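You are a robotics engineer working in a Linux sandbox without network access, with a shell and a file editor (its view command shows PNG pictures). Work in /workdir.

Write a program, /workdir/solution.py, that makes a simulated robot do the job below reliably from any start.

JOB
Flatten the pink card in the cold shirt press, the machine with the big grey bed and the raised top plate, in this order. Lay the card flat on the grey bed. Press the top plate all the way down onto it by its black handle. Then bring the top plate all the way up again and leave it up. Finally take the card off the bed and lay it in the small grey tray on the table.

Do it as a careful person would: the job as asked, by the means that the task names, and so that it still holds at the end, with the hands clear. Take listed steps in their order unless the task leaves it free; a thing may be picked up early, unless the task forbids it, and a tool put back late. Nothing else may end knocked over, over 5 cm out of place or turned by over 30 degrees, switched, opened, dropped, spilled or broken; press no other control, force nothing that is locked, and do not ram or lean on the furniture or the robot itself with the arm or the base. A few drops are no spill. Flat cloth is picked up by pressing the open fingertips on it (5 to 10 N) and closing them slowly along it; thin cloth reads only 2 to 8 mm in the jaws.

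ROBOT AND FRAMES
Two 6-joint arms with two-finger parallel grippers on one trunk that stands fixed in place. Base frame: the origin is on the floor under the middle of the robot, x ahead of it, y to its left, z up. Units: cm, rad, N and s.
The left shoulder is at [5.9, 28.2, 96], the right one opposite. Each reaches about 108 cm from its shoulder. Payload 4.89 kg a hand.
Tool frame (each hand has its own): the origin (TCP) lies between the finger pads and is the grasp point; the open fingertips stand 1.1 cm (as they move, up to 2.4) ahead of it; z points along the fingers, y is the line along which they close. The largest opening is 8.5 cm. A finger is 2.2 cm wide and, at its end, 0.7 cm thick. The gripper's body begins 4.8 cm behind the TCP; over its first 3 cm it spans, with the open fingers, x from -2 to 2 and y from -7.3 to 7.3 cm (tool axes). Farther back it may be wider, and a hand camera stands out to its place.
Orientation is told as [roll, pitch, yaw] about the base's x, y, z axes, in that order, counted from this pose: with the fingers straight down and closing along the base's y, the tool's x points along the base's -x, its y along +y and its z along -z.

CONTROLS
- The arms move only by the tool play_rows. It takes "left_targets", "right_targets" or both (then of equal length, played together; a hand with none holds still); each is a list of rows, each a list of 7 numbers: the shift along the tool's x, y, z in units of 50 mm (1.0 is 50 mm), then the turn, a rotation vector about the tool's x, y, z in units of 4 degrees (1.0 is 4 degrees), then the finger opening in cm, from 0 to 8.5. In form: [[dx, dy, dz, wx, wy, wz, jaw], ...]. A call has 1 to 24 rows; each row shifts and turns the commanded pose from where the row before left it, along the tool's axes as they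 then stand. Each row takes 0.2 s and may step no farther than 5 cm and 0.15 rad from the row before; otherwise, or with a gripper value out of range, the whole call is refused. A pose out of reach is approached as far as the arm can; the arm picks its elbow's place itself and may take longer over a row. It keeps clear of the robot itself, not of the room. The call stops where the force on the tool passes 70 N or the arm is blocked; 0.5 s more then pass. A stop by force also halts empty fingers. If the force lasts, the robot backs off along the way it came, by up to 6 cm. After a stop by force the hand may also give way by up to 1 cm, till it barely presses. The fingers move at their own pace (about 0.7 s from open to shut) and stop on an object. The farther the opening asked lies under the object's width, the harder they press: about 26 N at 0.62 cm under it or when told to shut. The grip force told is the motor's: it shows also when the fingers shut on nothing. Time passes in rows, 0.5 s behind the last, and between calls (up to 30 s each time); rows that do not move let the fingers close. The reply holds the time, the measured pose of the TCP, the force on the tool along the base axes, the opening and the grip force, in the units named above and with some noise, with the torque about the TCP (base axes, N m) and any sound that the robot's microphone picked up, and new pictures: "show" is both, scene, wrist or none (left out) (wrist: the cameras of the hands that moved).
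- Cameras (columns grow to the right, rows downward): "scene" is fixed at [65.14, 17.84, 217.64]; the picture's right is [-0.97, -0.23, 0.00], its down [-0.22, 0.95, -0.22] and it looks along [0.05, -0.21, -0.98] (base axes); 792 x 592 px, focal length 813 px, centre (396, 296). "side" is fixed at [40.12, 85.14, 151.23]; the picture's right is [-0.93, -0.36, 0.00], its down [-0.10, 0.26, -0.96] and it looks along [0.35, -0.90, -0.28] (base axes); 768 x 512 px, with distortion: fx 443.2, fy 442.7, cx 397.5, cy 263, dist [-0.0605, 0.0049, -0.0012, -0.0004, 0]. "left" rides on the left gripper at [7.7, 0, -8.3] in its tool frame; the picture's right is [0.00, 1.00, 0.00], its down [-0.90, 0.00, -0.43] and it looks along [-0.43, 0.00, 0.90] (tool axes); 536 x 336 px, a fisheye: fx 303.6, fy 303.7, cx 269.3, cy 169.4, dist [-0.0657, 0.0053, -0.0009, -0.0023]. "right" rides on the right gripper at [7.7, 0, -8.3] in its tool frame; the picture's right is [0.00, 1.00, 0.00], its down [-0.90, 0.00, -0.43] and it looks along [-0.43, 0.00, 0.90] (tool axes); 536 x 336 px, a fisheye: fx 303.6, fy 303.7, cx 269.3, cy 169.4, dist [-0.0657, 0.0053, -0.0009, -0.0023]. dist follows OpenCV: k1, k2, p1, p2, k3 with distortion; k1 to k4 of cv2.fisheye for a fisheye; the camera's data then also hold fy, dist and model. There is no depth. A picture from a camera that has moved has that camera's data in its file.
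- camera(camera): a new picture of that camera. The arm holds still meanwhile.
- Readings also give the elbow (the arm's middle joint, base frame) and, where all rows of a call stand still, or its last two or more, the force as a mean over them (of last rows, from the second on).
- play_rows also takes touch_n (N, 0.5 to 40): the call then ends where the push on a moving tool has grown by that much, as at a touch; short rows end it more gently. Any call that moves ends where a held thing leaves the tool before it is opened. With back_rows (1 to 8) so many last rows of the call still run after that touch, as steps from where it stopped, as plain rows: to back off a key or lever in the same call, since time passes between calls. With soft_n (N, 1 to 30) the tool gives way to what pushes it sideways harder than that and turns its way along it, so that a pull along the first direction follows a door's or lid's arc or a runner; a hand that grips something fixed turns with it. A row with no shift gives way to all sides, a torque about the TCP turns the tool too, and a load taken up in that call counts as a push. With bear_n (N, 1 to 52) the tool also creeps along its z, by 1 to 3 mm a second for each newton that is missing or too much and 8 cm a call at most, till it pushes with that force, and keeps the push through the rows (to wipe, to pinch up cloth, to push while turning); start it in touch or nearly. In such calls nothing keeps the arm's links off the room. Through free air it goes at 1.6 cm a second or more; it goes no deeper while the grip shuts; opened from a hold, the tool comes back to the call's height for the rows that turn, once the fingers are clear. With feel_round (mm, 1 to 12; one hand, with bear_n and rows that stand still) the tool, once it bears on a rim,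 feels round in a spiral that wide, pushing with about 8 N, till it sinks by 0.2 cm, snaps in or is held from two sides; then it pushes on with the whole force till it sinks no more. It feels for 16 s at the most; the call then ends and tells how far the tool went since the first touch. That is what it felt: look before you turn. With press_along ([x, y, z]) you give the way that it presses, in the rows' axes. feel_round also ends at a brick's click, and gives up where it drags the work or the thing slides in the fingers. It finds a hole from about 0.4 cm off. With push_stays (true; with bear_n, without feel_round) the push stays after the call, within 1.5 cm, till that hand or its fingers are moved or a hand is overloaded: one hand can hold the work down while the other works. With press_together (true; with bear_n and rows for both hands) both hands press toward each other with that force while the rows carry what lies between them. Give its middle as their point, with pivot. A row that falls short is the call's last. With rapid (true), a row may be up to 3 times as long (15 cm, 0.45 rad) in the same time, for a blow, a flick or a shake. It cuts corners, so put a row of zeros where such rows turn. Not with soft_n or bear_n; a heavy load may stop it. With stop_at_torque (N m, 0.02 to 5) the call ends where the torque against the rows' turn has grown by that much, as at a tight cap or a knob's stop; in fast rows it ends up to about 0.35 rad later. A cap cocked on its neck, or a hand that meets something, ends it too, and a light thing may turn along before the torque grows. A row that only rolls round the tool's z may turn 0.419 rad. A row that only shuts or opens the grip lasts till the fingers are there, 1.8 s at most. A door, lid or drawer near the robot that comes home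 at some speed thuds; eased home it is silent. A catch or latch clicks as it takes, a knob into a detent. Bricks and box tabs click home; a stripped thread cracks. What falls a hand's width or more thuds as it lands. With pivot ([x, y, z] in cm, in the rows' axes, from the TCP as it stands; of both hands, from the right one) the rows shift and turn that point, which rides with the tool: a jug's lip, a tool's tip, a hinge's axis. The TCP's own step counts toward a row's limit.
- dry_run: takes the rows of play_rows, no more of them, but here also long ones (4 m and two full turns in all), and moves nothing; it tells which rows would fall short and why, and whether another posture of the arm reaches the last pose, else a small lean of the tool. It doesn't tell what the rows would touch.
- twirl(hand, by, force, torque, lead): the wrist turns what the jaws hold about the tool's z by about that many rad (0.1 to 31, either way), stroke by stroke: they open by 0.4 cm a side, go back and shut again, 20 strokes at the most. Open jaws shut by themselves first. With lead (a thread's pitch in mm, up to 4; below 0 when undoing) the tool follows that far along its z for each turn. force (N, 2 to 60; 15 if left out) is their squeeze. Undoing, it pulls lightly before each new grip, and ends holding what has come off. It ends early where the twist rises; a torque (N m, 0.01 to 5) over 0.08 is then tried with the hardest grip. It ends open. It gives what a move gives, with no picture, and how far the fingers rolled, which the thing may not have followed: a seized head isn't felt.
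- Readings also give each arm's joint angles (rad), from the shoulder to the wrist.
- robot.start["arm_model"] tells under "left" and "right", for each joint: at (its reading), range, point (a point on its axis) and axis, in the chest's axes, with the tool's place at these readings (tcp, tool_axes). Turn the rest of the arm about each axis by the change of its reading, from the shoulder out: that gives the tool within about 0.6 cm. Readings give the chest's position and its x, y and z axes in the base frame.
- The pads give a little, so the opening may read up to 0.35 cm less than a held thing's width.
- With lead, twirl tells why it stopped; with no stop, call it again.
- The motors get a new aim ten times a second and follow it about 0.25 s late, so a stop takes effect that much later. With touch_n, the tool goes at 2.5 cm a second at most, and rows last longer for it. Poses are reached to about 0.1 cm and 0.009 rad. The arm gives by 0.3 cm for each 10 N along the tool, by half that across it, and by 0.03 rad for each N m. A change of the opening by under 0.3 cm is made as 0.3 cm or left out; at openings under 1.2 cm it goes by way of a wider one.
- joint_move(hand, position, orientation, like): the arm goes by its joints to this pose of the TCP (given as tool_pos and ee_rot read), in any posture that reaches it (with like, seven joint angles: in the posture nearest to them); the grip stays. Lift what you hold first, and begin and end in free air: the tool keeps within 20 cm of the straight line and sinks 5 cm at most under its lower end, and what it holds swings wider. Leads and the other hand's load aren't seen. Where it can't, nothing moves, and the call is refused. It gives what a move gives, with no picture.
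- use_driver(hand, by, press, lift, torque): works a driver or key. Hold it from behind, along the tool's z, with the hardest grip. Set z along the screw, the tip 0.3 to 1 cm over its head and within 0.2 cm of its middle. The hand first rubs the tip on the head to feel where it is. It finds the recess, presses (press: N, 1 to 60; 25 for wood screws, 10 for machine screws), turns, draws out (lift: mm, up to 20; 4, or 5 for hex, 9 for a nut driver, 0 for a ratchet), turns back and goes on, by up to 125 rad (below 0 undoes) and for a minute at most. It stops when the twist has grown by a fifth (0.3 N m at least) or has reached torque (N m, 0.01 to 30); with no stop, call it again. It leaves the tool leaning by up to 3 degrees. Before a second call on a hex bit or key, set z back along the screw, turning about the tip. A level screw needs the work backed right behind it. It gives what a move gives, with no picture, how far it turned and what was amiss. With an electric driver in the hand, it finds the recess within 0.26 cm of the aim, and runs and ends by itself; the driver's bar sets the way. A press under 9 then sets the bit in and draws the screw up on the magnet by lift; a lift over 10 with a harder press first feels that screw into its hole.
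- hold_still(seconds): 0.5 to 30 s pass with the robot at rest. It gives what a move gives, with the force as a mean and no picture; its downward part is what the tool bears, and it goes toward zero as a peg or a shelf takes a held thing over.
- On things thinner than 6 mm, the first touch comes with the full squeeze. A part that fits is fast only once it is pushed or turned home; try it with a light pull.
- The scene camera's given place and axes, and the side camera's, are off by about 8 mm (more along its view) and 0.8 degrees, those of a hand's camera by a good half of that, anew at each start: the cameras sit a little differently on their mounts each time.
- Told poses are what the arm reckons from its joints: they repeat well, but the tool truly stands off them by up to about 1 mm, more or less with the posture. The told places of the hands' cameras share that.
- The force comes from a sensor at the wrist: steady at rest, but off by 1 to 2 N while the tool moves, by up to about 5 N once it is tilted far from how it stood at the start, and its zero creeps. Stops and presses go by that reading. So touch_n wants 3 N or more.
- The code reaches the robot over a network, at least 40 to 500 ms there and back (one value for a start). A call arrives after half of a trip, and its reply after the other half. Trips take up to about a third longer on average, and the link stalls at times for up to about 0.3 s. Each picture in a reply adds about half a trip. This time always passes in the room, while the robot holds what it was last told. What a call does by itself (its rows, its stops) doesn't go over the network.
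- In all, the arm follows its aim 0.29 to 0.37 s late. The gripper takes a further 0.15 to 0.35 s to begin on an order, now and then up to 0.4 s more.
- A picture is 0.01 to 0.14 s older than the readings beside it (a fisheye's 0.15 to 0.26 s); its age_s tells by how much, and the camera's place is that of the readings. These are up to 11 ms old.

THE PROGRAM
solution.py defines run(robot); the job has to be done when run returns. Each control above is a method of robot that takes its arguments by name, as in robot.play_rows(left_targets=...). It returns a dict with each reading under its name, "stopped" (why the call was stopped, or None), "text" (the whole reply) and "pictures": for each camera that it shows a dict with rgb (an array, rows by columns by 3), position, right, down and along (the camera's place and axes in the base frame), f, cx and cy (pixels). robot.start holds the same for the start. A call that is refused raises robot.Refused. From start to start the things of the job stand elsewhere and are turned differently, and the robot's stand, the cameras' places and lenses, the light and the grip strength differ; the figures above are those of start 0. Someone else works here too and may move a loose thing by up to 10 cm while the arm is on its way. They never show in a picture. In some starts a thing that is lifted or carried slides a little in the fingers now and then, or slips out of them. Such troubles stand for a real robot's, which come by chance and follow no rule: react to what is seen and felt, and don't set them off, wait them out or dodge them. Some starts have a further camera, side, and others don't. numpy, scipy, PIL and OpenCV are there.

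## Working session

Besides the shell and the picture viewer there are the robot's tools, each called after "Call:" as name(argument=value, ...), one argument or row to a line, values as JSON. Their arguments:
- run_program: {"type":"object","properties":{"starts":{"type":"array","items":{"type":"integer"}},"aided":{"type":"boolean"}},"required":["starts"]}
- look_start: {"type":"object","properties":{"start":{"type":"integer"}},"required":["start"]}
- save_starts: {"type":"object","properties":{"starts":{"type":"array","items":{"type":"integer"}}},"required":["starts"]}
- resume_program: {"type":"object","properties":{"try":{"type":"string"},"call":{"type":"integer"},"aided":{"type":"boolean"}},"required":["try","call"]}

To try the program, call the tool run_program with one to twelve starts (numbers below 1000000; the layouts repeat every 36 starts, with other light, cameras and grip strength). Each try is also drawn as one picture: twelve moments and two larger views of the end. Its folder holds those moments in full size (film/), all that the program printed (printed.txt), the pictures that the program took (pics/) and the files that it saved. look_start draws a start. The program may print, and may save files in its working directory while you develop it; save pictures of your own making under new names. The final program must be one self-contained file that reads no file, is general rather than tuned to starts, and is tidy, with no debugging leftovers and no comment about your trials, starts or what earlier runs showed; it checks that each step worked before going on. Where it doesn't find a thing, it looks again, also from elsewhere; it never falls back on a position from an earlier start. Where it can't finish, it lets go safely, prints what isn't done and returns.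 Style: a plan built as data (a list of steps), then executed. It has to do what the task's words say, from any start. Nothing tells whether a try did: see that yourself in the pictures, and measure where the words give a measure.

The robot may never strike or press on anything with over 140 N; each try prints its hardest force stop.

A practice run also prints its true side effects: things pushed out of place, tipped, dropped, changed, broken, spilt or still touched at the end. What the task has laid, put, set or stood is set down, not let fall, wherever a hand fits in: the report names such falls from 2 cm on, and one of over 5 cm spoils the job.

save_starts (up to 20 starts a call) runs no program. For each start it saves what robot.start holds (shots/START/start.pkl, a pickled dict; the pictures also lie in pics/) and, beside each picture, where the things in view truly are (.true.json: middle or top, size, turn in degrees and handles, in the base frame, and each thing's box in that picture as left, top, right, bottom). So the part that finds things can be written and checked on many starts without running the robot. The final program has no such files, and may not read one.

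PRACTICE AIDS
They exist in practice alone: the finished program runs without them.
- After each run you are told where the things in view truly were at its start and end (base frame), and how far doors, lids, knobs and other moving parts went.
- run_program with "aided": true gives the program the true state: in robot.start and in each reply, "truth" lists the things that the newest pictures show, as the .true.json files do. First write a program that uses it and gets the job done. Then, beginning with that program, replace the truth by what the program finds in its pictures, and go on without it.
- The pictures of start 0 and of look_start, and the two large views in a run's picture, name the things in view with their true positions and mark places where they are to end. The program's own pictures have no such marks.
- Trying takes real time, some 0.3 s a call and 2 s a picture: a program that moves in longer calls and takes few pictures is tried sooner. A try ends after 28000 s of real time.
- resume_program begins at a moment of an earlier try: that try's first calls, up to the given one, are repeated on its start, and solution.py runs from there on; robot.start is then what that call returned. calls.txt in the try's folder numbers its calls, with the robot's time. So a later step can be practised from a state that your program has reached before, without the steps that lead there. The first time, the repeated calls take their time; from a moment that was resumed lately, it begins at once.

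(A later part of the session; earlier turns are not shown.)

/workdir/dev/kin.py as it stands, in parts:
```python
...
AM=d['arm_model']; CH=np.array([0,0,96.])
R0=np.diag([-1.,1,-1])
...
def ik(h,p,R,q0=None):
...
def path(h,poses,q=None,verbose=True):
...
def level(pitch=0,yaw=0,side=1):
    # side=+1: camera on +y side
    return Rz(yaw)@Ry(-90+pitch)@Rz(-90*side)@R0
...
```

```bash
cd /workdir; cat > dev/k2.py <<'E'
from kin import *
np.set_printoptions(suppress=True,linewidth=200)
print('plain path to park')
path('right',[('park',[44,-32,104],level(25,0,-1))])
q=np.array(AM['right']['at']); 
for s in np.linspace(0,1,8):
    rv=Rot.from_matrix(level(25,0,-1)@R0.T).as_rotvec()
    q,e=ik('right',np.array([51.3,-28.2,123])*(1-s)+s*np.array([44,-32,104]),Rot.from_rotvec(rv*s).as_matrix()@R0,q); print(q.round(2),round(e,2))
for side in (-1,1):
  for bx,by in ((87,-1),(87,9),(92,9)):
    print('flipped; side',side,bx,by)
    o=np.array([bx-87,by,0])
    q0,e=ik('right',np.array([48,-30,112]),level(20,0,side),np.array([0.3,0.1,0,1.5,0,-1.9,-1.57*-side*-1]))
    print(q0.round(2),round(e,2))
    path('right',[('park',[48,-30,104],level(20,0,side)),('grip0',o+[48,1,86],level(0,0,side)),('grip',o+[53,1,86],level(0,0,side)),('grip+8',o+[53,9,86],level(0,0,side)),('lay',o+[75,0,98],level(25,0,side)),
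      ('bed',o+[67.5,0,95],level(0,0,side)),('tray',o+[60,-19,90],level(25,0,side))],q0)
E
cd dev; python3 k2.py
```

```text
plain path to park
park         [-0.23 -0.39  2.83  3.57  1.36 -1.67] err 0.00/0.00 elbow [ -9. -38. 135.] w1 [ 15. -43. 105.] w2 [ 31. -32. 110.]
[ 0.01 -0.07  0.    1.41  1.34  1.57  0.01] 0.0
[ 0.06 -0.16  0.    1.61  1.58  1.69 -0.14] 0.0
[ 0.11 -0.26  0.    1.82  1.84  1.79 -0.32] 0.0
[ 0.14 -0.35  0.    2.03  2.13  1.87 -0.54] 0.0
[ 0.14 -0.42  0.    2.24  2.46  1.89 -0.79] 0.0
[ 0.1  -0.45  0.    2.45  2.82  1.84 -1.07] 0.0
[-0.01 -0.45  0.    2.64  3.19  1.68 -1.37] 0.0
[-0.23 -0.39  0.    2.83  3.57  1.36 -1.67] 0.0
flipped; side -1 87 -1
[-0.07 -0.41  0.    2.12 -0.22 -1.5   1.55] 0.0
park         [-0.07 -0.36  2.3   0.02 -1.5   1.55] err 0.00/0.00 elbow [ -9. -40. 136.] w1 [ 28. -43. 122.] w2 [ 35. -30. 109.]
grip0        [ 0.87  0.63  2.02  1.07 -2.44  1.57] err 0.00/0.00 elbow [ 21. -23. 130.] w1 [34. -8. 96.] w2 [34. -0. 86.]
grip         [ 0.79  0.65  1.95  1.04 -2.36  1.57] err 0.00/0.00 elbow [ 24. -23. 130.] w1 [38. -9. 96.] w2 [39. -0. 86.]
grip+8       [ 0.9   0.76  1.72  0.91 -2.47  1.57] err 0.00/0.00 elbow [ 24. -19. 127.] w1 [39.  0. 96.] w2 [39.  8. 86.]
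lay          [ 0.5   0.72  1.13 -0.21 -2.02  1.8 ] err 0.00/0.00 elbow [ 30. -28. 128.] w1 [ 63. -10. 117.] w2 [ 62.  -1. 104.]
bed          [ 0.59  0.61  1.68  0.72 -2.16  1.57] err 0.00/0.00 elbow [ 26. -28. 131.] w1 [ 50. -12. 105.] w2 [53. -1. 95.]
tray         [ 0.25  0.3   2.04  0.32 -1.8   1.68] err 0.00/0.00 elbow [ 18. -38. 137.] w1 [ 45. -31. 109.] w2 [ 47. -20.  96.]
flipped; side -1 87 9
[-0.07 -0.41  0.    2.12 -0.22 -1.5   1.55] 0.0
park         [-0.07 -0.36  2.3   0.02 -1.5   1.55] err 0.00/0.00 elbow [ -9. -40. 136.] w1 [ 28. -43. 122.] w2 [ 35. -30. 109.]
grip0        [ 0.99  0.76  1.72  0.91 -2.57  1.57] err 0.00/0.00 elbow [ 21. -17. 127.] w1 [34.  3. 96.] w2 [34. 10. 86.]
grip         [ 0.92  0.78  1.66  0.87 -2.49  1.57] err 0.00/0.00 elbow [ 24. -18. 126.] w1 [39.  2. 96.] w2 [39. 10. 86.]
grip+8       [ 1.    0.91  1.39  0.73 -2.57  1.57] err 0.00/0.00 elbow [ 24. -13. 122.] w1 [39. 11. 96.] w2 [39. 18. 86.]
lay          [ 0.63  0.93  0.75 -0.41 -2.14  1.87] err 0.00/0.00 elbow [ 33. -21. 121.] w1 [ 65.   2. 117.] w2 [ 62.   9. 104.]
bed          [ 0.73  0.76  1.4   0.59 -2.3   1.57] err 0.00/0.00 elbow [ 27. -22. 127.] w1 [ 52.  -1. 105.] w2 [53.  9. 95.]
tray         [ 0.48  0.44  1.84  0.22 -2.01  1.79] err 0.00/0.00 elbow [ 22. -33. 134.] w1 [ 48. -19. 109.] w2 [ 47. -10.  96.]
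flipped; side -1 92 9
[-0.07 -0.41  0.    2.12 -0.22 -1.5   1.55] 0.0
park         [-0.07 -0.36  2.3   0.02 -1.5   1.55] err 0.00/0.00 elbow [ -9. -40. 136.] w1 [ 28. -43. 122.] w2 [ 35. -30. 109.]
grip0        [ 0.92  0.78  1.66  0.87 -2.49  1.57] err 0.00/0.00 elbow [ 24. -18. 126.] w1 [39.  2. 96.] w2 [39. 10. 86.]
grip         [ 0.85  0.82  1.58  0.83 -2.42  1.57] err 0.00/0.00 elbow [ 26. -18. 125.] w1 [43.  2. 96.] w2 [44. 10. 86.]
grip+8       [ 0.93  0.95  1.31  0.69 -2.5   1.57] err 0.00/0.00 elbow [ 26. -14. 121.] w1 [44. 10. 96.] w2 [44. 18. 86.]
lay          [ 0.59  1.07  0.48 -0.53 -2.1   1.85] err 0.00/0.00 elbow [ 37. -21. 116.] w1 [ 69.   1. 117.] w2 [ 67.   9. 104.]
bed          [ 0.67  0.82  1.28  0.53 -2.25  1.57] err 0.00/0.00 elbow [ 30. -22. 125.] w1 [ 56.  -1. 105.] w2 [58.  9. 95.]
tray         [ 0.43  0.51  1.72  0.18 -1.96  1.76] err 0.00/0.00 elbow [ 24. -33. 133.] w1 [ 53. -20. 109.] w2 [ 52. -10.  96.]
flipped; side 1 87 -1
[-0.07 -0.41  0.    2.12 -0.22 -1.5  -1.6 ] 0.0
park         [-0.07 -0.36  2.3   0.02 -1.5  -1.6 ] err 0.00/0.00 elbow [ -9. -40. 136.] w1 [ 28. -43. 122.] w2 [ 35. -30. 109.]
grip0        [ 0.87  0.63  2.02  1.07 -2.44 -1.57] err 0.00/0.00 elbow [ 21. -22. 130.] w1 [34. -8. 96.] w2 [34.  0. 86.]
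grip         [ 0.79  0.65  1.95  1.04 -2.36 -1.57] err 0.00/0.00 elbow [ 24. -23. 130.] w1 [38. -9. 96.] w2 [39.  0. 86.]
grip+8       [ 0.9   0.76  1.72  0.91 -2.47 -1.57] err 0.00/0.00 elbow [ 24. -19. 127.] w1 [39.  0. 96.] w2 [39.  8. 86.]
lay          [ 0.5   0.72  1.13 -0.21 -2.02 -1.34] err 0.00/0.00 elbow [ 30. -28. 128.] w1 [ 63. -10. 117.] w2 [ 62.  -1. 104.]
bed          [ 0.59  0.61  1.68  0.72 -2.16 -1.57] err 0.00/0.00 elbow [ 26. -28. 131.] w1 [ 50. -12. 105.] w2 [53. -1. 95.]
tray         [ 0.25  0.3   2.04  0.32 -1.8  -1.46] err 0.00/0.00 elbow [ 18. -38. 137.] w1 [ 45. -31. 109.] w2 [ 47. -20.  96.]
flipped; side 1 87 9
[-0.07 -0.41  0.    2.12 -0.22 -1.5  -1.6 ] 0.0
park         [-0.07 -0.36  2.3   0.02 -1.5  -1.6 ] err 0.00/0.00 elbow [ -9. -40. 136.] w1 [ 28. -43. 122.] w2 [ 35. -30. 109.]
grip0        [ 0.99  0.76  1.72  0.91 -2.57 -1.57] err 0.00/0.00 elbow [ 21. -17. 127.] w1 [34.  3. 96.] w2 [34. 10. 86.]
grip         [ 0.92  0.78  1.66  0.87 -2.49 -1.57] err 0.00/0.00 elbow [ 24. -18. 126.] w1 [39.  2. 96.] w2 [39. 10. 86.]
grip+8       [ 1.    0.91  1.39  0.73 -2.57 -1.57] err 0.00/0.00 elbow [ 24. -13. 122.] w1 [39. 11. 96.] w2 [39. 18. 86.]
lay          [ 0.63  0.93  0.75 -0.41 -2.14 -1.27] err 0.00/0.00 elbow [ 33. -21. 121.] w1 [ 65.   2. 117.] w2 [ 62.   9. 104.]
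bed          [ 0.73  0.76  1.4   0.59 -2.3  -1.57] err 0.00/0.00 elbow [ 27. -22. 127.] w1 [ 52.  -0. 105.] w2 [53.  9. 95.]
tray         [ 0.48  0.44  1.84  0.22 -2.01 -1.35] err 0.00/0.00 elbow [ 22. -33. 134.] w1 [ 48. -19. 109.] w2 [ 47. -10.  96.]
flipped; side 1 92 9
[-0.07 -0.41  0.    2.12 -0.22 -1.5  -1.6 ] 0.0
park         [-0.07 -0.36  2.3   0.02 -1.5  -1.6 ] err 0.00/0.00 elbow [ -9. -40. 136.] w1 [ 28. -43. 122.] w2 [ 35. -30. 109.]
grip0        [ 0.92  0.78  1.66  0.87 -2.49 -1.57] err 0.00/0.00 elbow [ 24. -18. 126.] w1 [39.  2. 96.] w2 [39. 10. 86.]
grip         [ 0.85  0.82  1.58  0.83 -2.42 -1.57] err 0.00/0.00 elbow [ 26. -18. 125.] w1 [43.  2. 96.] w2 [44. 10. 86.]
grip+8       [ 0.93  0.95  1.31  0.69 -2.5  -1.57] err 0.00/0.00 elbow [ 26. -14. 121.] w1 [44. 10. 96.] w2 [44. 18. 86.]
lay          [ 0.59  1.07  0.48 -0.53 -2.1  -1.29] err 0.00/0.00 elbow [ 37. -21. 116.] w1 [ 69.   1. 117.] w2 [ 67.   9. 104.]
bed          [ 0.67  0.82  1.28  0.53 -2.25 -1.57] err 0.00/0.00 elbow [ 30. -22. 125.] w1 [ 56.  -1. 105.] w2 [58.  9. 95.]
tray         [ 0.44  0.51  1.72  0.18 -1.96 -1.38] err 0.00/0.00 elbow [ 24. -33. 133.] w1 [ 53. -20. 109.] w2 [ 52. -10.  96.]
```

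View /workdir/runs/007_start6/film.png

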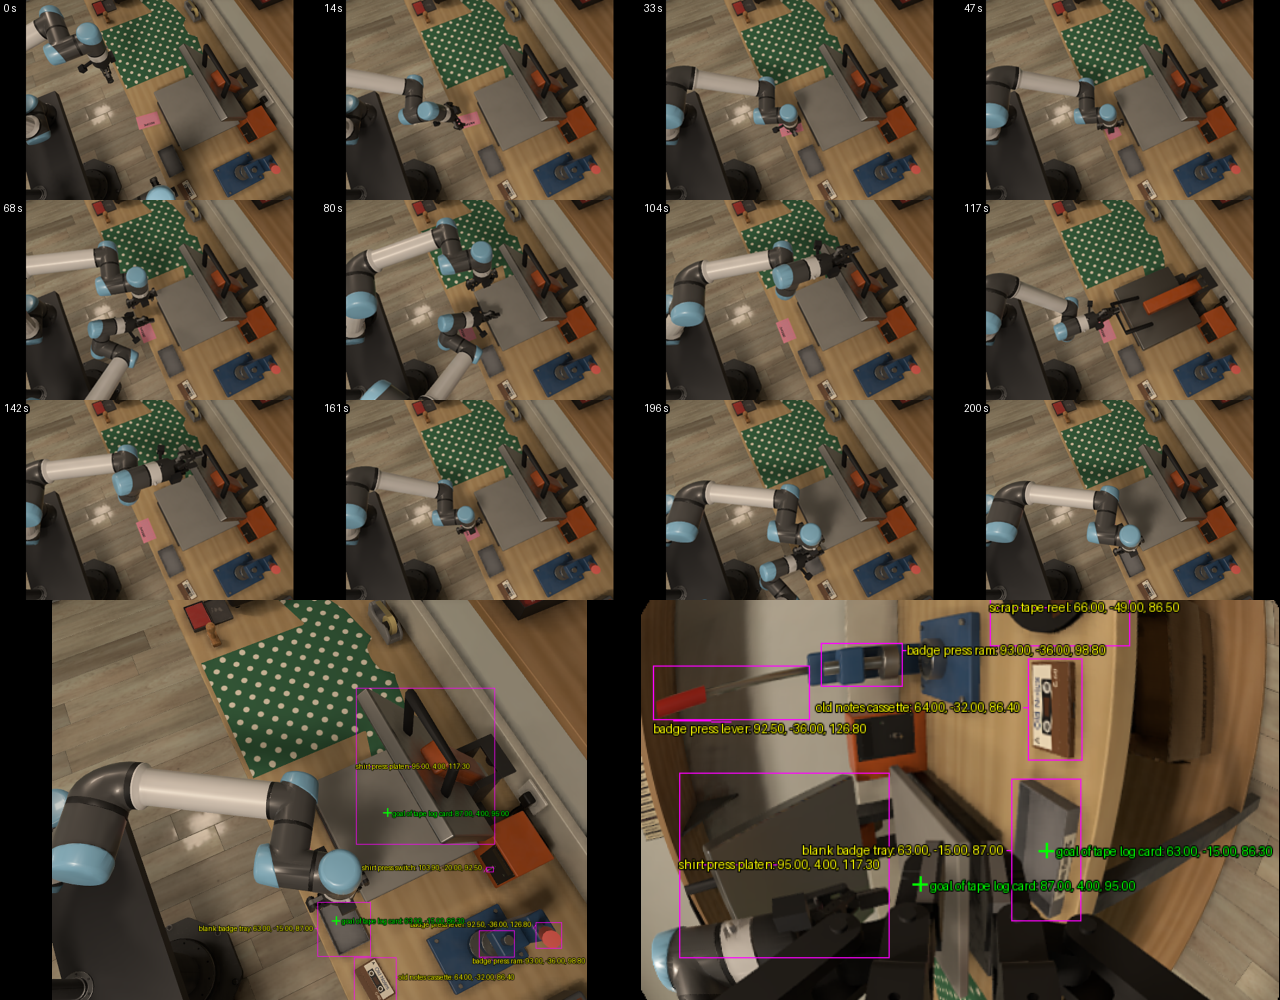

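```bash
cd /workdir; ls; ls dev runs; cat dev/exp5.py
```

```text
dev
pics
runs
shots
solution.py
start0
dev:
cam.py
exp1.py
exp2.py
exp3.py
exp4.py
exp5.py
k2.py
kin.py
lib0.py
m1.png
m2.png
mont.py
summ.py

runs:
003_start2
004_start0
005_start2
006_start2
007_start6
import numpy as np, cv2, pickle
from scipy.spatial.transform import Rotation as Rot
np.set_printoptions(precision=2, suppress=True, linewidth=200)
def T(p=(0,0,0),yaw=0,pitch=0,roll=0):
    M=np.eye(4); M[:3,:3]=Rot.from_euler('xyz',[roll,pitch,yaw],degrees=True).as_matrix(); M[:3,3]=p; return M
DOWN=np.diag([-1.,1,-1,1])
def level(pitch,side): return T(pitch=pitch-90)@T(yaw=-90*side)@DOWN
LOG=[]; TRUTH={}; HANDS=[]; N=[0]
def take(r):
    N[0]+=1
    for h in HANDS: h.read(r)
    for t in r.get('truth') or []: TRUTH[t['name']+('/top' if 'top' in t else '')]=t
class Hand:
    def __init__(s,robot,name):
        s.robot,s.name=robot,name; s.read(robot.start); s.aim=s.pose.copy(); s.jaw=8.5; HANDS.append(s)
    def read(s,r):
        if s.name+'_tool_pos' not in r: return
        s.pose=np.eye(4); s.pose[:3,:3]=Rot.from_euler('xyz',r[s.name+'_ee_rot']).as_matrix()@DOWN[:3,:3]; s.pose[:3,3]=r[s.name+'_tool_pos']
        s.force=np.array(r.get(s.name+'_mean force',r[s.name+'_wrist_force'])); s.gap=r[s.name+'_finger_gap']; s.grip=r[s.name+'_gripper_force']; s.q=r[s.name+'_joint angles']
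    def move(s,*poses,step=3,turn=0.12,jaw=None,rest=0,tag='',**kw):
        if jaw is not None: s.jaw=jaw
        path=[s.aim]
        for g in poses:
            a=path[-1]; rv=Rot.from_matrix(a[:3,:3].T@g[:3,:3]).as_rotvec()
            n=max(1,int(np.ceil(max(np.linalg.norm(g[:3,3]-a[:3,3])/step,np.linalg.norm(rv)/turn))))
            for k in np.arange(1,n+1)/n:
                M=np.eye(4); M[:3,:3]=a[:3,:3]@Rot.from_rotvec(rv*k).as_matrix(); M[:3,3]=a[:3,3]+k*(g[:3,3]-a[:3,3]); path.append(M)
        path+=[path[-1]]*rest
        rows=[]
        for a,g in zip(path,path[1:]):
            D=np.linalg.inv(a)@g; rows.append([float(v) for v in (*D[:3,3]/5,*Rot.from_matrix(D[:3,:3]).as_rotvec(degrees=True)/4,s.jaw)])
        for i in range(0,len(rows),24):
            r=s.robot.play_rows(**{s.name+'_targets':rows[i:i+24]},**kw); take(r)
            s.aim=path[min(i+24,len(rows))].copy()
            if 'bear_n' in kw: s.aim[2,3]=s.pose[2,3]-0.03*kw['bear_n']
            extra=[l for l in r['text'].split('\n') if not l.startswith(('time','left','right','chest','stopped'))]
            if extra: print('     |',extra)
            if r['stopped']:
                if 'touch_n' in kw and 'changed by as much' in r['stopped']:
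                    d=path[-1][:3,3]-path[0][:3,3]; d/=np.linalg.norm(d); s.aim[:3,3]+=d*(d@(s.pose[:3,3]-s.aim[:3,3]))
                else: s.aim=s.pose.copy()
                break
        e=np.linalg.inv(s.aim)@s.pose
        st=r['stopped'] or ''
        print(f"#{N[0]} {tag:9s} t={r['time']:.1f} {s.name[0]} p={s.pose[:3,3]} e={s.pose[:3,3]-s.aim[:3,3]} re={np.degrees(Rot.from_matrix(e[:3,:3]).magnitude()):.2f} F={s.force} gap={s.gap} g={s.grip} {'touch' if 'changed by as much' in st else st}")
        return r['stopped']
def run(robot):
    try: job(robot)
    finally: pickle.dump(LOG,open('views.pkl','wb'))
def job(robot):
    L,R=Hand(robot,'left'),Hand(robot,'right'); take(robot.start); N[0]=0
    def look(tag,c='left'):
        r=robot.camera(camera=c); take(r); k=TRUTH['tape log card']; t=TRUTH['blank badge tray']
        LOG.append(dict(tag=tag,cam=c,pic=r['pictures'][c],truth=dict(TRUTH),left=L.pose.copy(),right=R.pose.copy(),lgap=L.gap,rgap=R.gap))
        print(f"#{N[0]} look {tag} card",k['centre'],k['yaw'],k['tilt'],'tray',t['centre'],t['yaw'],'platen',TRUTH['shirt press platen']['now'])
    def card():
        k=TRUTH['tape log card']; return np.array(k['centre']),(k['yaw']+180)%180-90
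    bed=np.array(TRUTH['shirt press bed/top']['top'])-[17,0,0]; table=bed-[14,0,9]
    c,yaw=card()
    R.move(T((44,-32,104))@level(25,-1),tag='park',jaw=3)
    L.move(T(c+[3,0,30])@DOWN,tag='survey'); look('survey0')
    L.move(T(c+[2,2,16],yaw=-85)@DOWN); look('survey1')
    L.move(T(c+[-4,0,14],pitch=-25)@DOWN); look('survey2')
    L.move(T(c+[2,-2,16],yaw=85)@DOWN); look('survey3')
    L.move(T(c+[-2,0,14])@DOWN); look('survey4')
    def to_edge(top,drag):
        c,yaw=card()
        if drag:
            x=min(max(c[0],top[0]+3),top[0]+9)
            L.move(T((x,c[1],top[2]+8))@DOWN,jaw=3); L.move(T((x,c[1],top[2]+4.2))@DOWN,tag='hover'); look('hover_drag')
            c2,_=card()
            if np.linalg.norm(c2-c)>0.5:
                print('!!! MOVED',c,c2); L.move(T((x,c[1],top[2]+14))@DOWN); L.move(T(c2+[-2,0,14])@DOWN); look('again'); return to_edge(top,drag)
            L.move(T((x,c[1],top[2]+1))@DOWN,step=0.4,touch_n=3,tag='touch')
            L.move(rest=3,bear_n=6)
            L.move(T((top[0]+4.8-c[0],top[1]+1-c[1],0))@L.aim,step=0.7,bear_n=6,tag='drag')
            L.move(T((0,0,2))@L.aim); L.move(T((0,0,4))@L.aim,jaw=8.5,rest=2); look('dragged'); c,yaw=card()
        sgn=1 if yaw<0 else -1
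        if abs(yaw)<8: sgn=-1
        g=yaw+90*sgn
        L.move(T(c+[0,0,6],yaw=g)@DOWN,jaw=8.5); L.move(T(c+[0,0,2.8],yaw=g)@DOWN,tag='hover'); look('hover_cage')
        L.move(T(c+[0,0,0],yaw=g)@DOWN,step=0.4,touch_n=3,tag='touch')
        L.move(rest=2,bear_n=4)
        p=L.aim[:3,3]
        if abs(yaw)>3: L.move(T(p,yaw=90*sgn-np.sign(yaw)*16)@DOWN,turn=0.08,bear_n=4,tag='cage'); p=L.aim[:3,3]
        L.move(T(p,yaw=90*sgn)@DOWN,T((top[0]+1.1-0.45,p[1],p[2]),yaw=90*sgn)@DOWN,step=0.4,turn=0.08,bear_n=4,tag='push')
        L.move(T((0.4,0,0))@L.aim,T((0.4,0,3))@L.aim,step=1,tag='up')
        L.move(T((top[0]+4,p[1]+4*-sgn,top[2]+18),yaw=90*sgn)@DOWN); look('at_edge')
        L.move(T((top[0]+5,p[1]+7,top[2]+24),yaw=-90)@DOWN)
    def pick(top):
        c,yaw=card(); H=level(0,-1)
        R.move(T((min(top[0]-10,50),c[1]-6,top[2]+8))@level(10,-1),T((top[0]-7,c[1],top[2]+0.15))@H,jaw=3,tag='pregrip'); look('pregrip')
        c,yaw=card()
        R.move(T((top[0]-2.85,c[1],top[2]+0.15))@H,step=0.6,touch_n=5,tag='in')
        R.move(jaw=0,rest=1,tag='close'); look('gripped')
        return np.linalg.inv(R.pose)@T(c,yaw=yaw)
    def tilted(far): return T(far,pitch=25)@T((-3.8,0,0.12))
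    to_edge(table,True)
    held=pick(table); inv=np.linalg.inv
    c,_=card()
    if R.move(T((0,0,1.5))@R.aim,tilted((table[0]+8,c[1],table[2]+2))@inv(held),tilted((table[0]+10,c[1],bed[2]+2))@inv(held),step=2,tag='lift'): look('lost'); look('lost','scene'); return
    look('lifted')
    L.move(T(bed+[2,11,22],yaw=-90)@DOWN)
    if R.move(tilted(bed+[12,0,1.5])@inv(held),step=2,tag='carry'): look('lost'); look('lost','scene'); return
    look('over_bed')
    R.move(tilted(bed+[12,0,-1])@inv(held),step=0.3,touch_n=3,tag='down'); look('down_bed')
    R.move(jaw=1.4,rest=1,tag='open')
    R.move(R.aim@T((0,0,-3.5)),step=0.5,tag='out')
    R.move(R.aim@T((0,0,-12)),T((44,-32,104))@level(25,-1),tag='park')
    L.move(T(bed+[5,4,16],yaw=-90)@DOWN); look('on_bed')
    L.move(T(bed+[5,0,16])@DOWN); look('on_bed2')
    pl=TRUTH['shirt press platen']; piv=np.array(pl['pivot']); h0=np.array(pl['handles'][0])+[0,4,0]
    H=level(12,1); S=T(h0+[-19,-2,7])@level(20,1)
    L.move(T(bed+[-10,4,28],yaw=-90,roll=0)@DOWN,S,jaw=6,tag='standoff'); look('handle0')
    L.move(T(h0)@H@T((0,0,-7))); look('handle1')
    L.move(T(h0)@H,step=0.8,touch_n=6,tag='in'); F0=L.force
    L.move(jaw=0,rest=1,tag='close'); look('handle2')
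    def at(a): return T((T(piv,pitch=a-55)@np.r_[h0-piv,1])[:3])@H
    def arc(a,b,tag,n=1):
        s=L.move(*[at(x) for x in np.linspace(a,b,n+1)[1:]],rest=2,tag=tag)
        d=L.pose[:3,3]-piv; ang=np.arctan2(d[2],-d[0]); F=L.force-F0
        print('       angle %.2f radius %.2f Ft %.1f Fr %.1f'%(np.degrees(ang)-61.25+55,np.hypot(d[0],d[2]),F[0]*np.sin(ang)+F[2]*np.cos(ang),-F[0]*np.cos(ang)+F[2]*np.sin(ang))); return s
    arc(55,28,'arc',13); arc(28,2,'arc',13)
    for a in (1,0.3,-0.2,-0.6): arc(a,a,'arc%.1f'%a)
    look('shut')
    arc(-0.6,3,'arc',6); arc(3,28,'arc',13); arc(28,53,'arc',13)
    for a in (54.5,55.3,55.8,56.3): arc(a,a,'arc%.1f'%a)
    arc(55,55,'relax')
    L.move(jaw=6,rest=1,tag='open'); L.move(L.aim@T((0,0,-7))); look('handle3'); L.move(S); look('handle4')
    L.move(T(bed+[-10,4,28],yaw=-90)@DOWN,T(bed+[5,4,16],yaw=-90)@DOWN,jaw=8.5); look('on_bed3')
    to_edge(bed,False)
    held=pick(bed)
    t=np.array(TRUTH['blank badge tray/top']['top'])
    L.move(T((t[0],t[1]+6,t[2]+26),yaw=-90)@DOWN); look('tray0')
    t=np.array(TRUTH['blank badge tray/top']['top']); c,_=card()
    if R.move(T((0,0,1.5))@R.aim,T((-8,0,1.5))@R.aim,tilted((bed[0]-3,c[1],table[2]+4.5))@inv(held),tilted(t+[0.6,0,3.2])@inv(held),step=2,tag='carry'): look('lost'); look('lost','scene'); return
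    L.move(T((t[0],t[1]+4,t[2]+20),yaw=-90)@DOWN); look('over_tray')
    t=np.array(TRUTH['blank badge tray/top']['top']); k=TRUTH['tape log card']
    dy=np.array(k['centre'])-(R.pose@held)[:3,3]; print('slid',dy)
    R.move(tilted(t+[3.4,0,2.5])@inv(held),tilted(t+[3.4,0,0.5])@inv(held),tilted(t+[3.9,0,0.4])@inv(held),step=0.6,tag='into')
    look('into_tray')
    R.move(tilted(t+[3.9,0,-0.6])@inv(held),step=0.2,touch_n=3,tag='down'); look('down_tray')
    R.move(jaw=1.4,rest=1,tag='open'); look('open_tray')
    R.move(R.aim@T((0,0,-3.5)),step=0.5,tag='out')
    R.move(R.aim@T((0,0,-12)),T((44,-32,104))@level(25,-1),tag='park'); look('in_tray'); look('end','scene')
```

```bash
cd /workdir; cat dev/cam.py dev/kin.py dev/k2.py dev/summ.py dev/mont.py; nproc; free -g
```

```text
import numpy as np,cv2,pickle
def project(pic,P):
    P=np.asarray(P,float); A=np.array([pic['right'],pic['down'],pic['along']],float)
    c=(P-pic['position'])@A.T
    x,y=c[...,0]/c[...,2],c[...,1]/c[...,2]
    m=pic.get('model')
    if m=='fisheye':
        k=pic['dist']; r=np.hypot(c[...,0],c[...,1])+1e-9; t=np.arctan2(r,c[...,2])
        td=t*(1+k[0]*t**2+k[1]*t**4+k[2]*t**6+k[3]*t**8); x,y=c[...,0]/r*td,c[...,1]/r*td
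    elif m:
        k1,k2,p1,p2,k3=pic['dist']; r2=x*x+y*y; s=1+k1*r2+k2*r2**2+k3*r2**3
        x,y=x*s+2*p1*x*y+p2*(r2+2*x*x),y*s+p1*(r2+2*y*y)+2*p2*x*y
    return np.stack([pic['f']*x+pic['cx'],pic.get('fy',pic['f'])*y+pic['cy']],-1)
def ortho(pic,z,x0,x1,y0,y1,s=10):
    # rows: x descending, cols: y descending (as seen from the robot)
    xs=np.arange(x1,x0,-1/s); ys=np.arange(y1,y0,-1/s)
    X,Y=np.meshgrid(xs,ys,indexing='ij'); uv=project(pic,np.stack([X,Y,np.full_like(X,z)],-1)).astype(np.float32)
    return cv2.remap(pic['rgb'],uv[...,0],uv[...,1],cv2.INTER_CUBIC)
def grid(im,x0,x1,y0,y1,s,step=5):
    im=im.copy()
    for x in range(int(np.ceil(x0/step))*step,int(x1),step):
        r=int(round((x1-x)*s)); cv2.line(im,(0,r),(12,r),(255,255,0),1); cv2.putText(im,str(x),(14,r+4),0,0.35,(255,255,0),1)
    for y in range(int(np.ceil(y0/step))*step,int(y1),step):
        c=int(round((y1-y)*s)); cv2.line(im,(c,0),(c,12),(255,255,0),1); cv2.putText(im,str(y),(c-8,24),0,0.35,(255,255,0),1)
    return im
def load(s): return pickle.load(open(f'/workdir/shots/{s}/start.pkl','rb'))
import pickle,numpy as np
from scipy.spatial.transform import Rotation as Rot
from scipy.optimize import least_squares
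d=pickle.load(open('/workdir/shots/0/start.pkl','rb'))
AM=d['arm_model']; CH=np.array([0,0,96.])
R0=np.diag([-1.,1,-1])
def fk(h,q):
    m=AM[h]; R=np.eye(3); t=np.zeros(3); pts=[]
    for i in range(7):
        p=np.array(m['point'][i]); a=np.array(m['axis'][i],float)
        pts.append(R@p+t+CH)
        if not a.any(): continue
        Ri=Rot.from_rotvec(a/np.linalg.norm(a)*(q[i]-m['at'][i])).as_matrix()
        t=R@(p-Ri@p)+t; R=R@Ri
    return R@np.array(m['tcp'])+t+CH, R@np.array(m['tool_axes']).T, np.array(pts)
def ik(h,p,R,q0=None):
    m=AM[h]; q0=np.array(m['at'] if q0 is None else q0,float)
    idx=[0,1,3,4,5,6]
    def f(x):
        q=q0.copy(); q[idx]=x
        pp,RR,_=fk(h,q)
        return np.r_[pp-p,30*Rot.from_matrix(RR@R.T).as_rotvec()]
    lo=np.array(m['range'])[idx,0];hi=np.array(m['range'])[idx,1]
    r=least_squares(f,np.clip(q0[idx],lo+1e-6,hi-1e-6),bounds=(lo,hi))
    q=q0.copy(); q[idx]=r.x
    return q,np.linalg.norm(r.fun)
def path(h,poses,q=None,verbose=True):
    q=np.array(AM[h]['at']) if q is None else q
    for name,p,R in poses:
        p0,Ra,_=fk(h,q); rv=Rot.from_matrix(R@Ra.T).as_rotvec(); worst=0
        for s in np.linspace(0,1,12)[1:]:
            q,e=ik(h,p0+(np.array(p)-p0)*s,Rot.from_rotvec(rv*s).as_matrix()@Ra,q); worst=max(worst,e)
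        pts=fk(h,q)[2]
        if verbose: print(f'{name:12s}',np.round(q[[0,1,3,4,5,6]],2),'err %.2f/%.2f'%(e,worst),'elbow',pts[3].round(0),'w1',pts[4].round(0),'w2',pts[6].round(0))
    return q
def Rz(a): return Rot.from_euler('z',a,degrees=True).as_matrix()
def Ry(a): return Rot.from_euler('y',a,degrees=True).as_matrix()
def Rx(a): return Rot.from_euler('x',a,degrees=True).as_matrix()
def level(pitch=0,yaw=0,side=1):
    # side=+1: camera on +y side
    return Rz(yaw)@Ry(-90+pitch)@Rz(-90*side)@R0
if __name__=='__main__':
  for side in (1,-1):
   for bx,by in ((87,-1),(87,9),(92,9),(92,-1)):
    print('side',side,bx,by, level(0,0,side)[:,0].round(2))
    o=np.array([bx-87,by,0])
    path('left',[('above',o+[62,0,100],R0),('card',o+[60,0,88],R0),('back',o+[48,0,105],R0),('turn',o+[48,0,100],level(45,0,side)),('grip0',o+[48,0,86],level(0,0,side)),('grip',o+[53,0,86],level(0,0,side)),
      ('bed',o+[67.5,0,95],level(0,0,side)),('pre',o+[70,0,135],level(0,0,side)),('handle',o+[88,3,141],level(0,0,side)),('handle10',o+[88,3,141],level(10,0,side)),('closed',o+[65,3,106],level(10,0,side)),('bedV',o+[80,0,97],Ry(-20)@R0),('bed',o+[67.5,0,95],level(0,0,side)),('tray',o+[60,-19,90],level(30,0,side))])
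from kin import *
np.set_printoptions(suppress=True,linewidth=200)
print('plain path to park')
path('right',[('park',[44,-32,104],level(25,0,-1))])
q=np.array(AM['right']['at']); 
for s in np.linspace(0,1,8):
    rv=Rot.from_matrix(level(25,0,-1)@R0.T).as_rotvec()
    q,e=ik('right',np.array([51.3,-28.2,123])*(1-s)+s*np.array([44,-32,104]),Rot.from_rotvec(rv*s).as_matrix()@R0,q); print(q.round(2),round(e,2))
for side in (-1,1):
  for bx,by in ((87,-1),(87,9),(92,9)):
    print('flipped; side',side,bx,by)
    o=np.array([bx-87,by,0])
    q0,e=ik('right',np.array([48,-30,112]),level(20,0,side),np.array([0.3,0.1,0,1.5,0,-1.9,-1.57*-side*-1]))
    print(q0.round(2),round(e,2))
    path('right',[('park',[48,-30,104],level(20,0,side)),('grip0',o+[48,1,86],level(0,0,side)),('grip',o+[53,1,86],level(0,0,side)),('grip+8',o+[53,9,86],level(0,0,side)),('lay',o+[75,0,98],level(25,0,side)),
      ('bed',o+[67.5,0,95],level(0,0,side)),('tray',o+[60,-19,90],level(25,0,side))],q0)
import pickle,json,glob,sys,os
import numpy as np
def truth(s):
    th={}
    for f in glob.glob(f'/workdir/shots/{s}/pics/*.true.json'):
        for t in json.load(open(f))['things']:
            th[t['name']+('/top' if 'top' in t else '')]=t
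    return th
if __name__=='__main__':
  for s in sorted(int(x) for x in os.listdir('shots')):
    d=pickle.load(open(f'shots/{s}/start.pkl','rb'))
    th=truth(s)
    c=th['tape log card'];b=th['shirt press bed/top'];t=th['blank badge tray'];p=th['shirt press platen']
    print(s,len(d['pictures']),'card',c['centre'],c['yaw'],'bed',b['top'],b['yaw'],'tray',t['centre'],t['yaw'],p['now'],'f',d['pictures']['scene']['f'],d['pictures']['left']['f'],d['pictures']['scene']['rgb'].shape[:2],d['pictures']['left']['rgb'].shape[:2])
import sys,cv2,numpy as np
def mont(files,out,cols=3,w=640):
    ims=[]
    for f in files:
        im=cv2.imread(f) if isinstance(f,str) else f
        h=int(round(im.shape[0]*w/im.shape[1]))
        im=cv2.resize(im,(w,h),interpolation=cv2.INTER_AREA if w<im.shape[1] else cv2.INTER_CUBIC)
        if isinstance(f,str): cv2.putText(im,f[-32:],(4,14),0,0.45,(0,255,255),1)
        ims.append(im)
    H=max(i.shape[0] for i in ims)
    rows=(len(ims)+cols-1)//cols
    M=np.zeros((rows*H,cols*w,3),np.uint8)
    for k,i in enumerate(ims): M[k//cols*H:k//cols*H+i.shape[0],k%cols*w:k%cols*w+w]=i
    cv2.imwrite(out,M)
if __name__=='__main__':
    mont(sys.argv[4:],sys.argv[1],int(sys.argv[2]),int(sys.argv[3]))
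2
               total        used        free      shared  buff/cache   available
Mem:               3           0           3           0           0           3
Swap:              0           0           0
```

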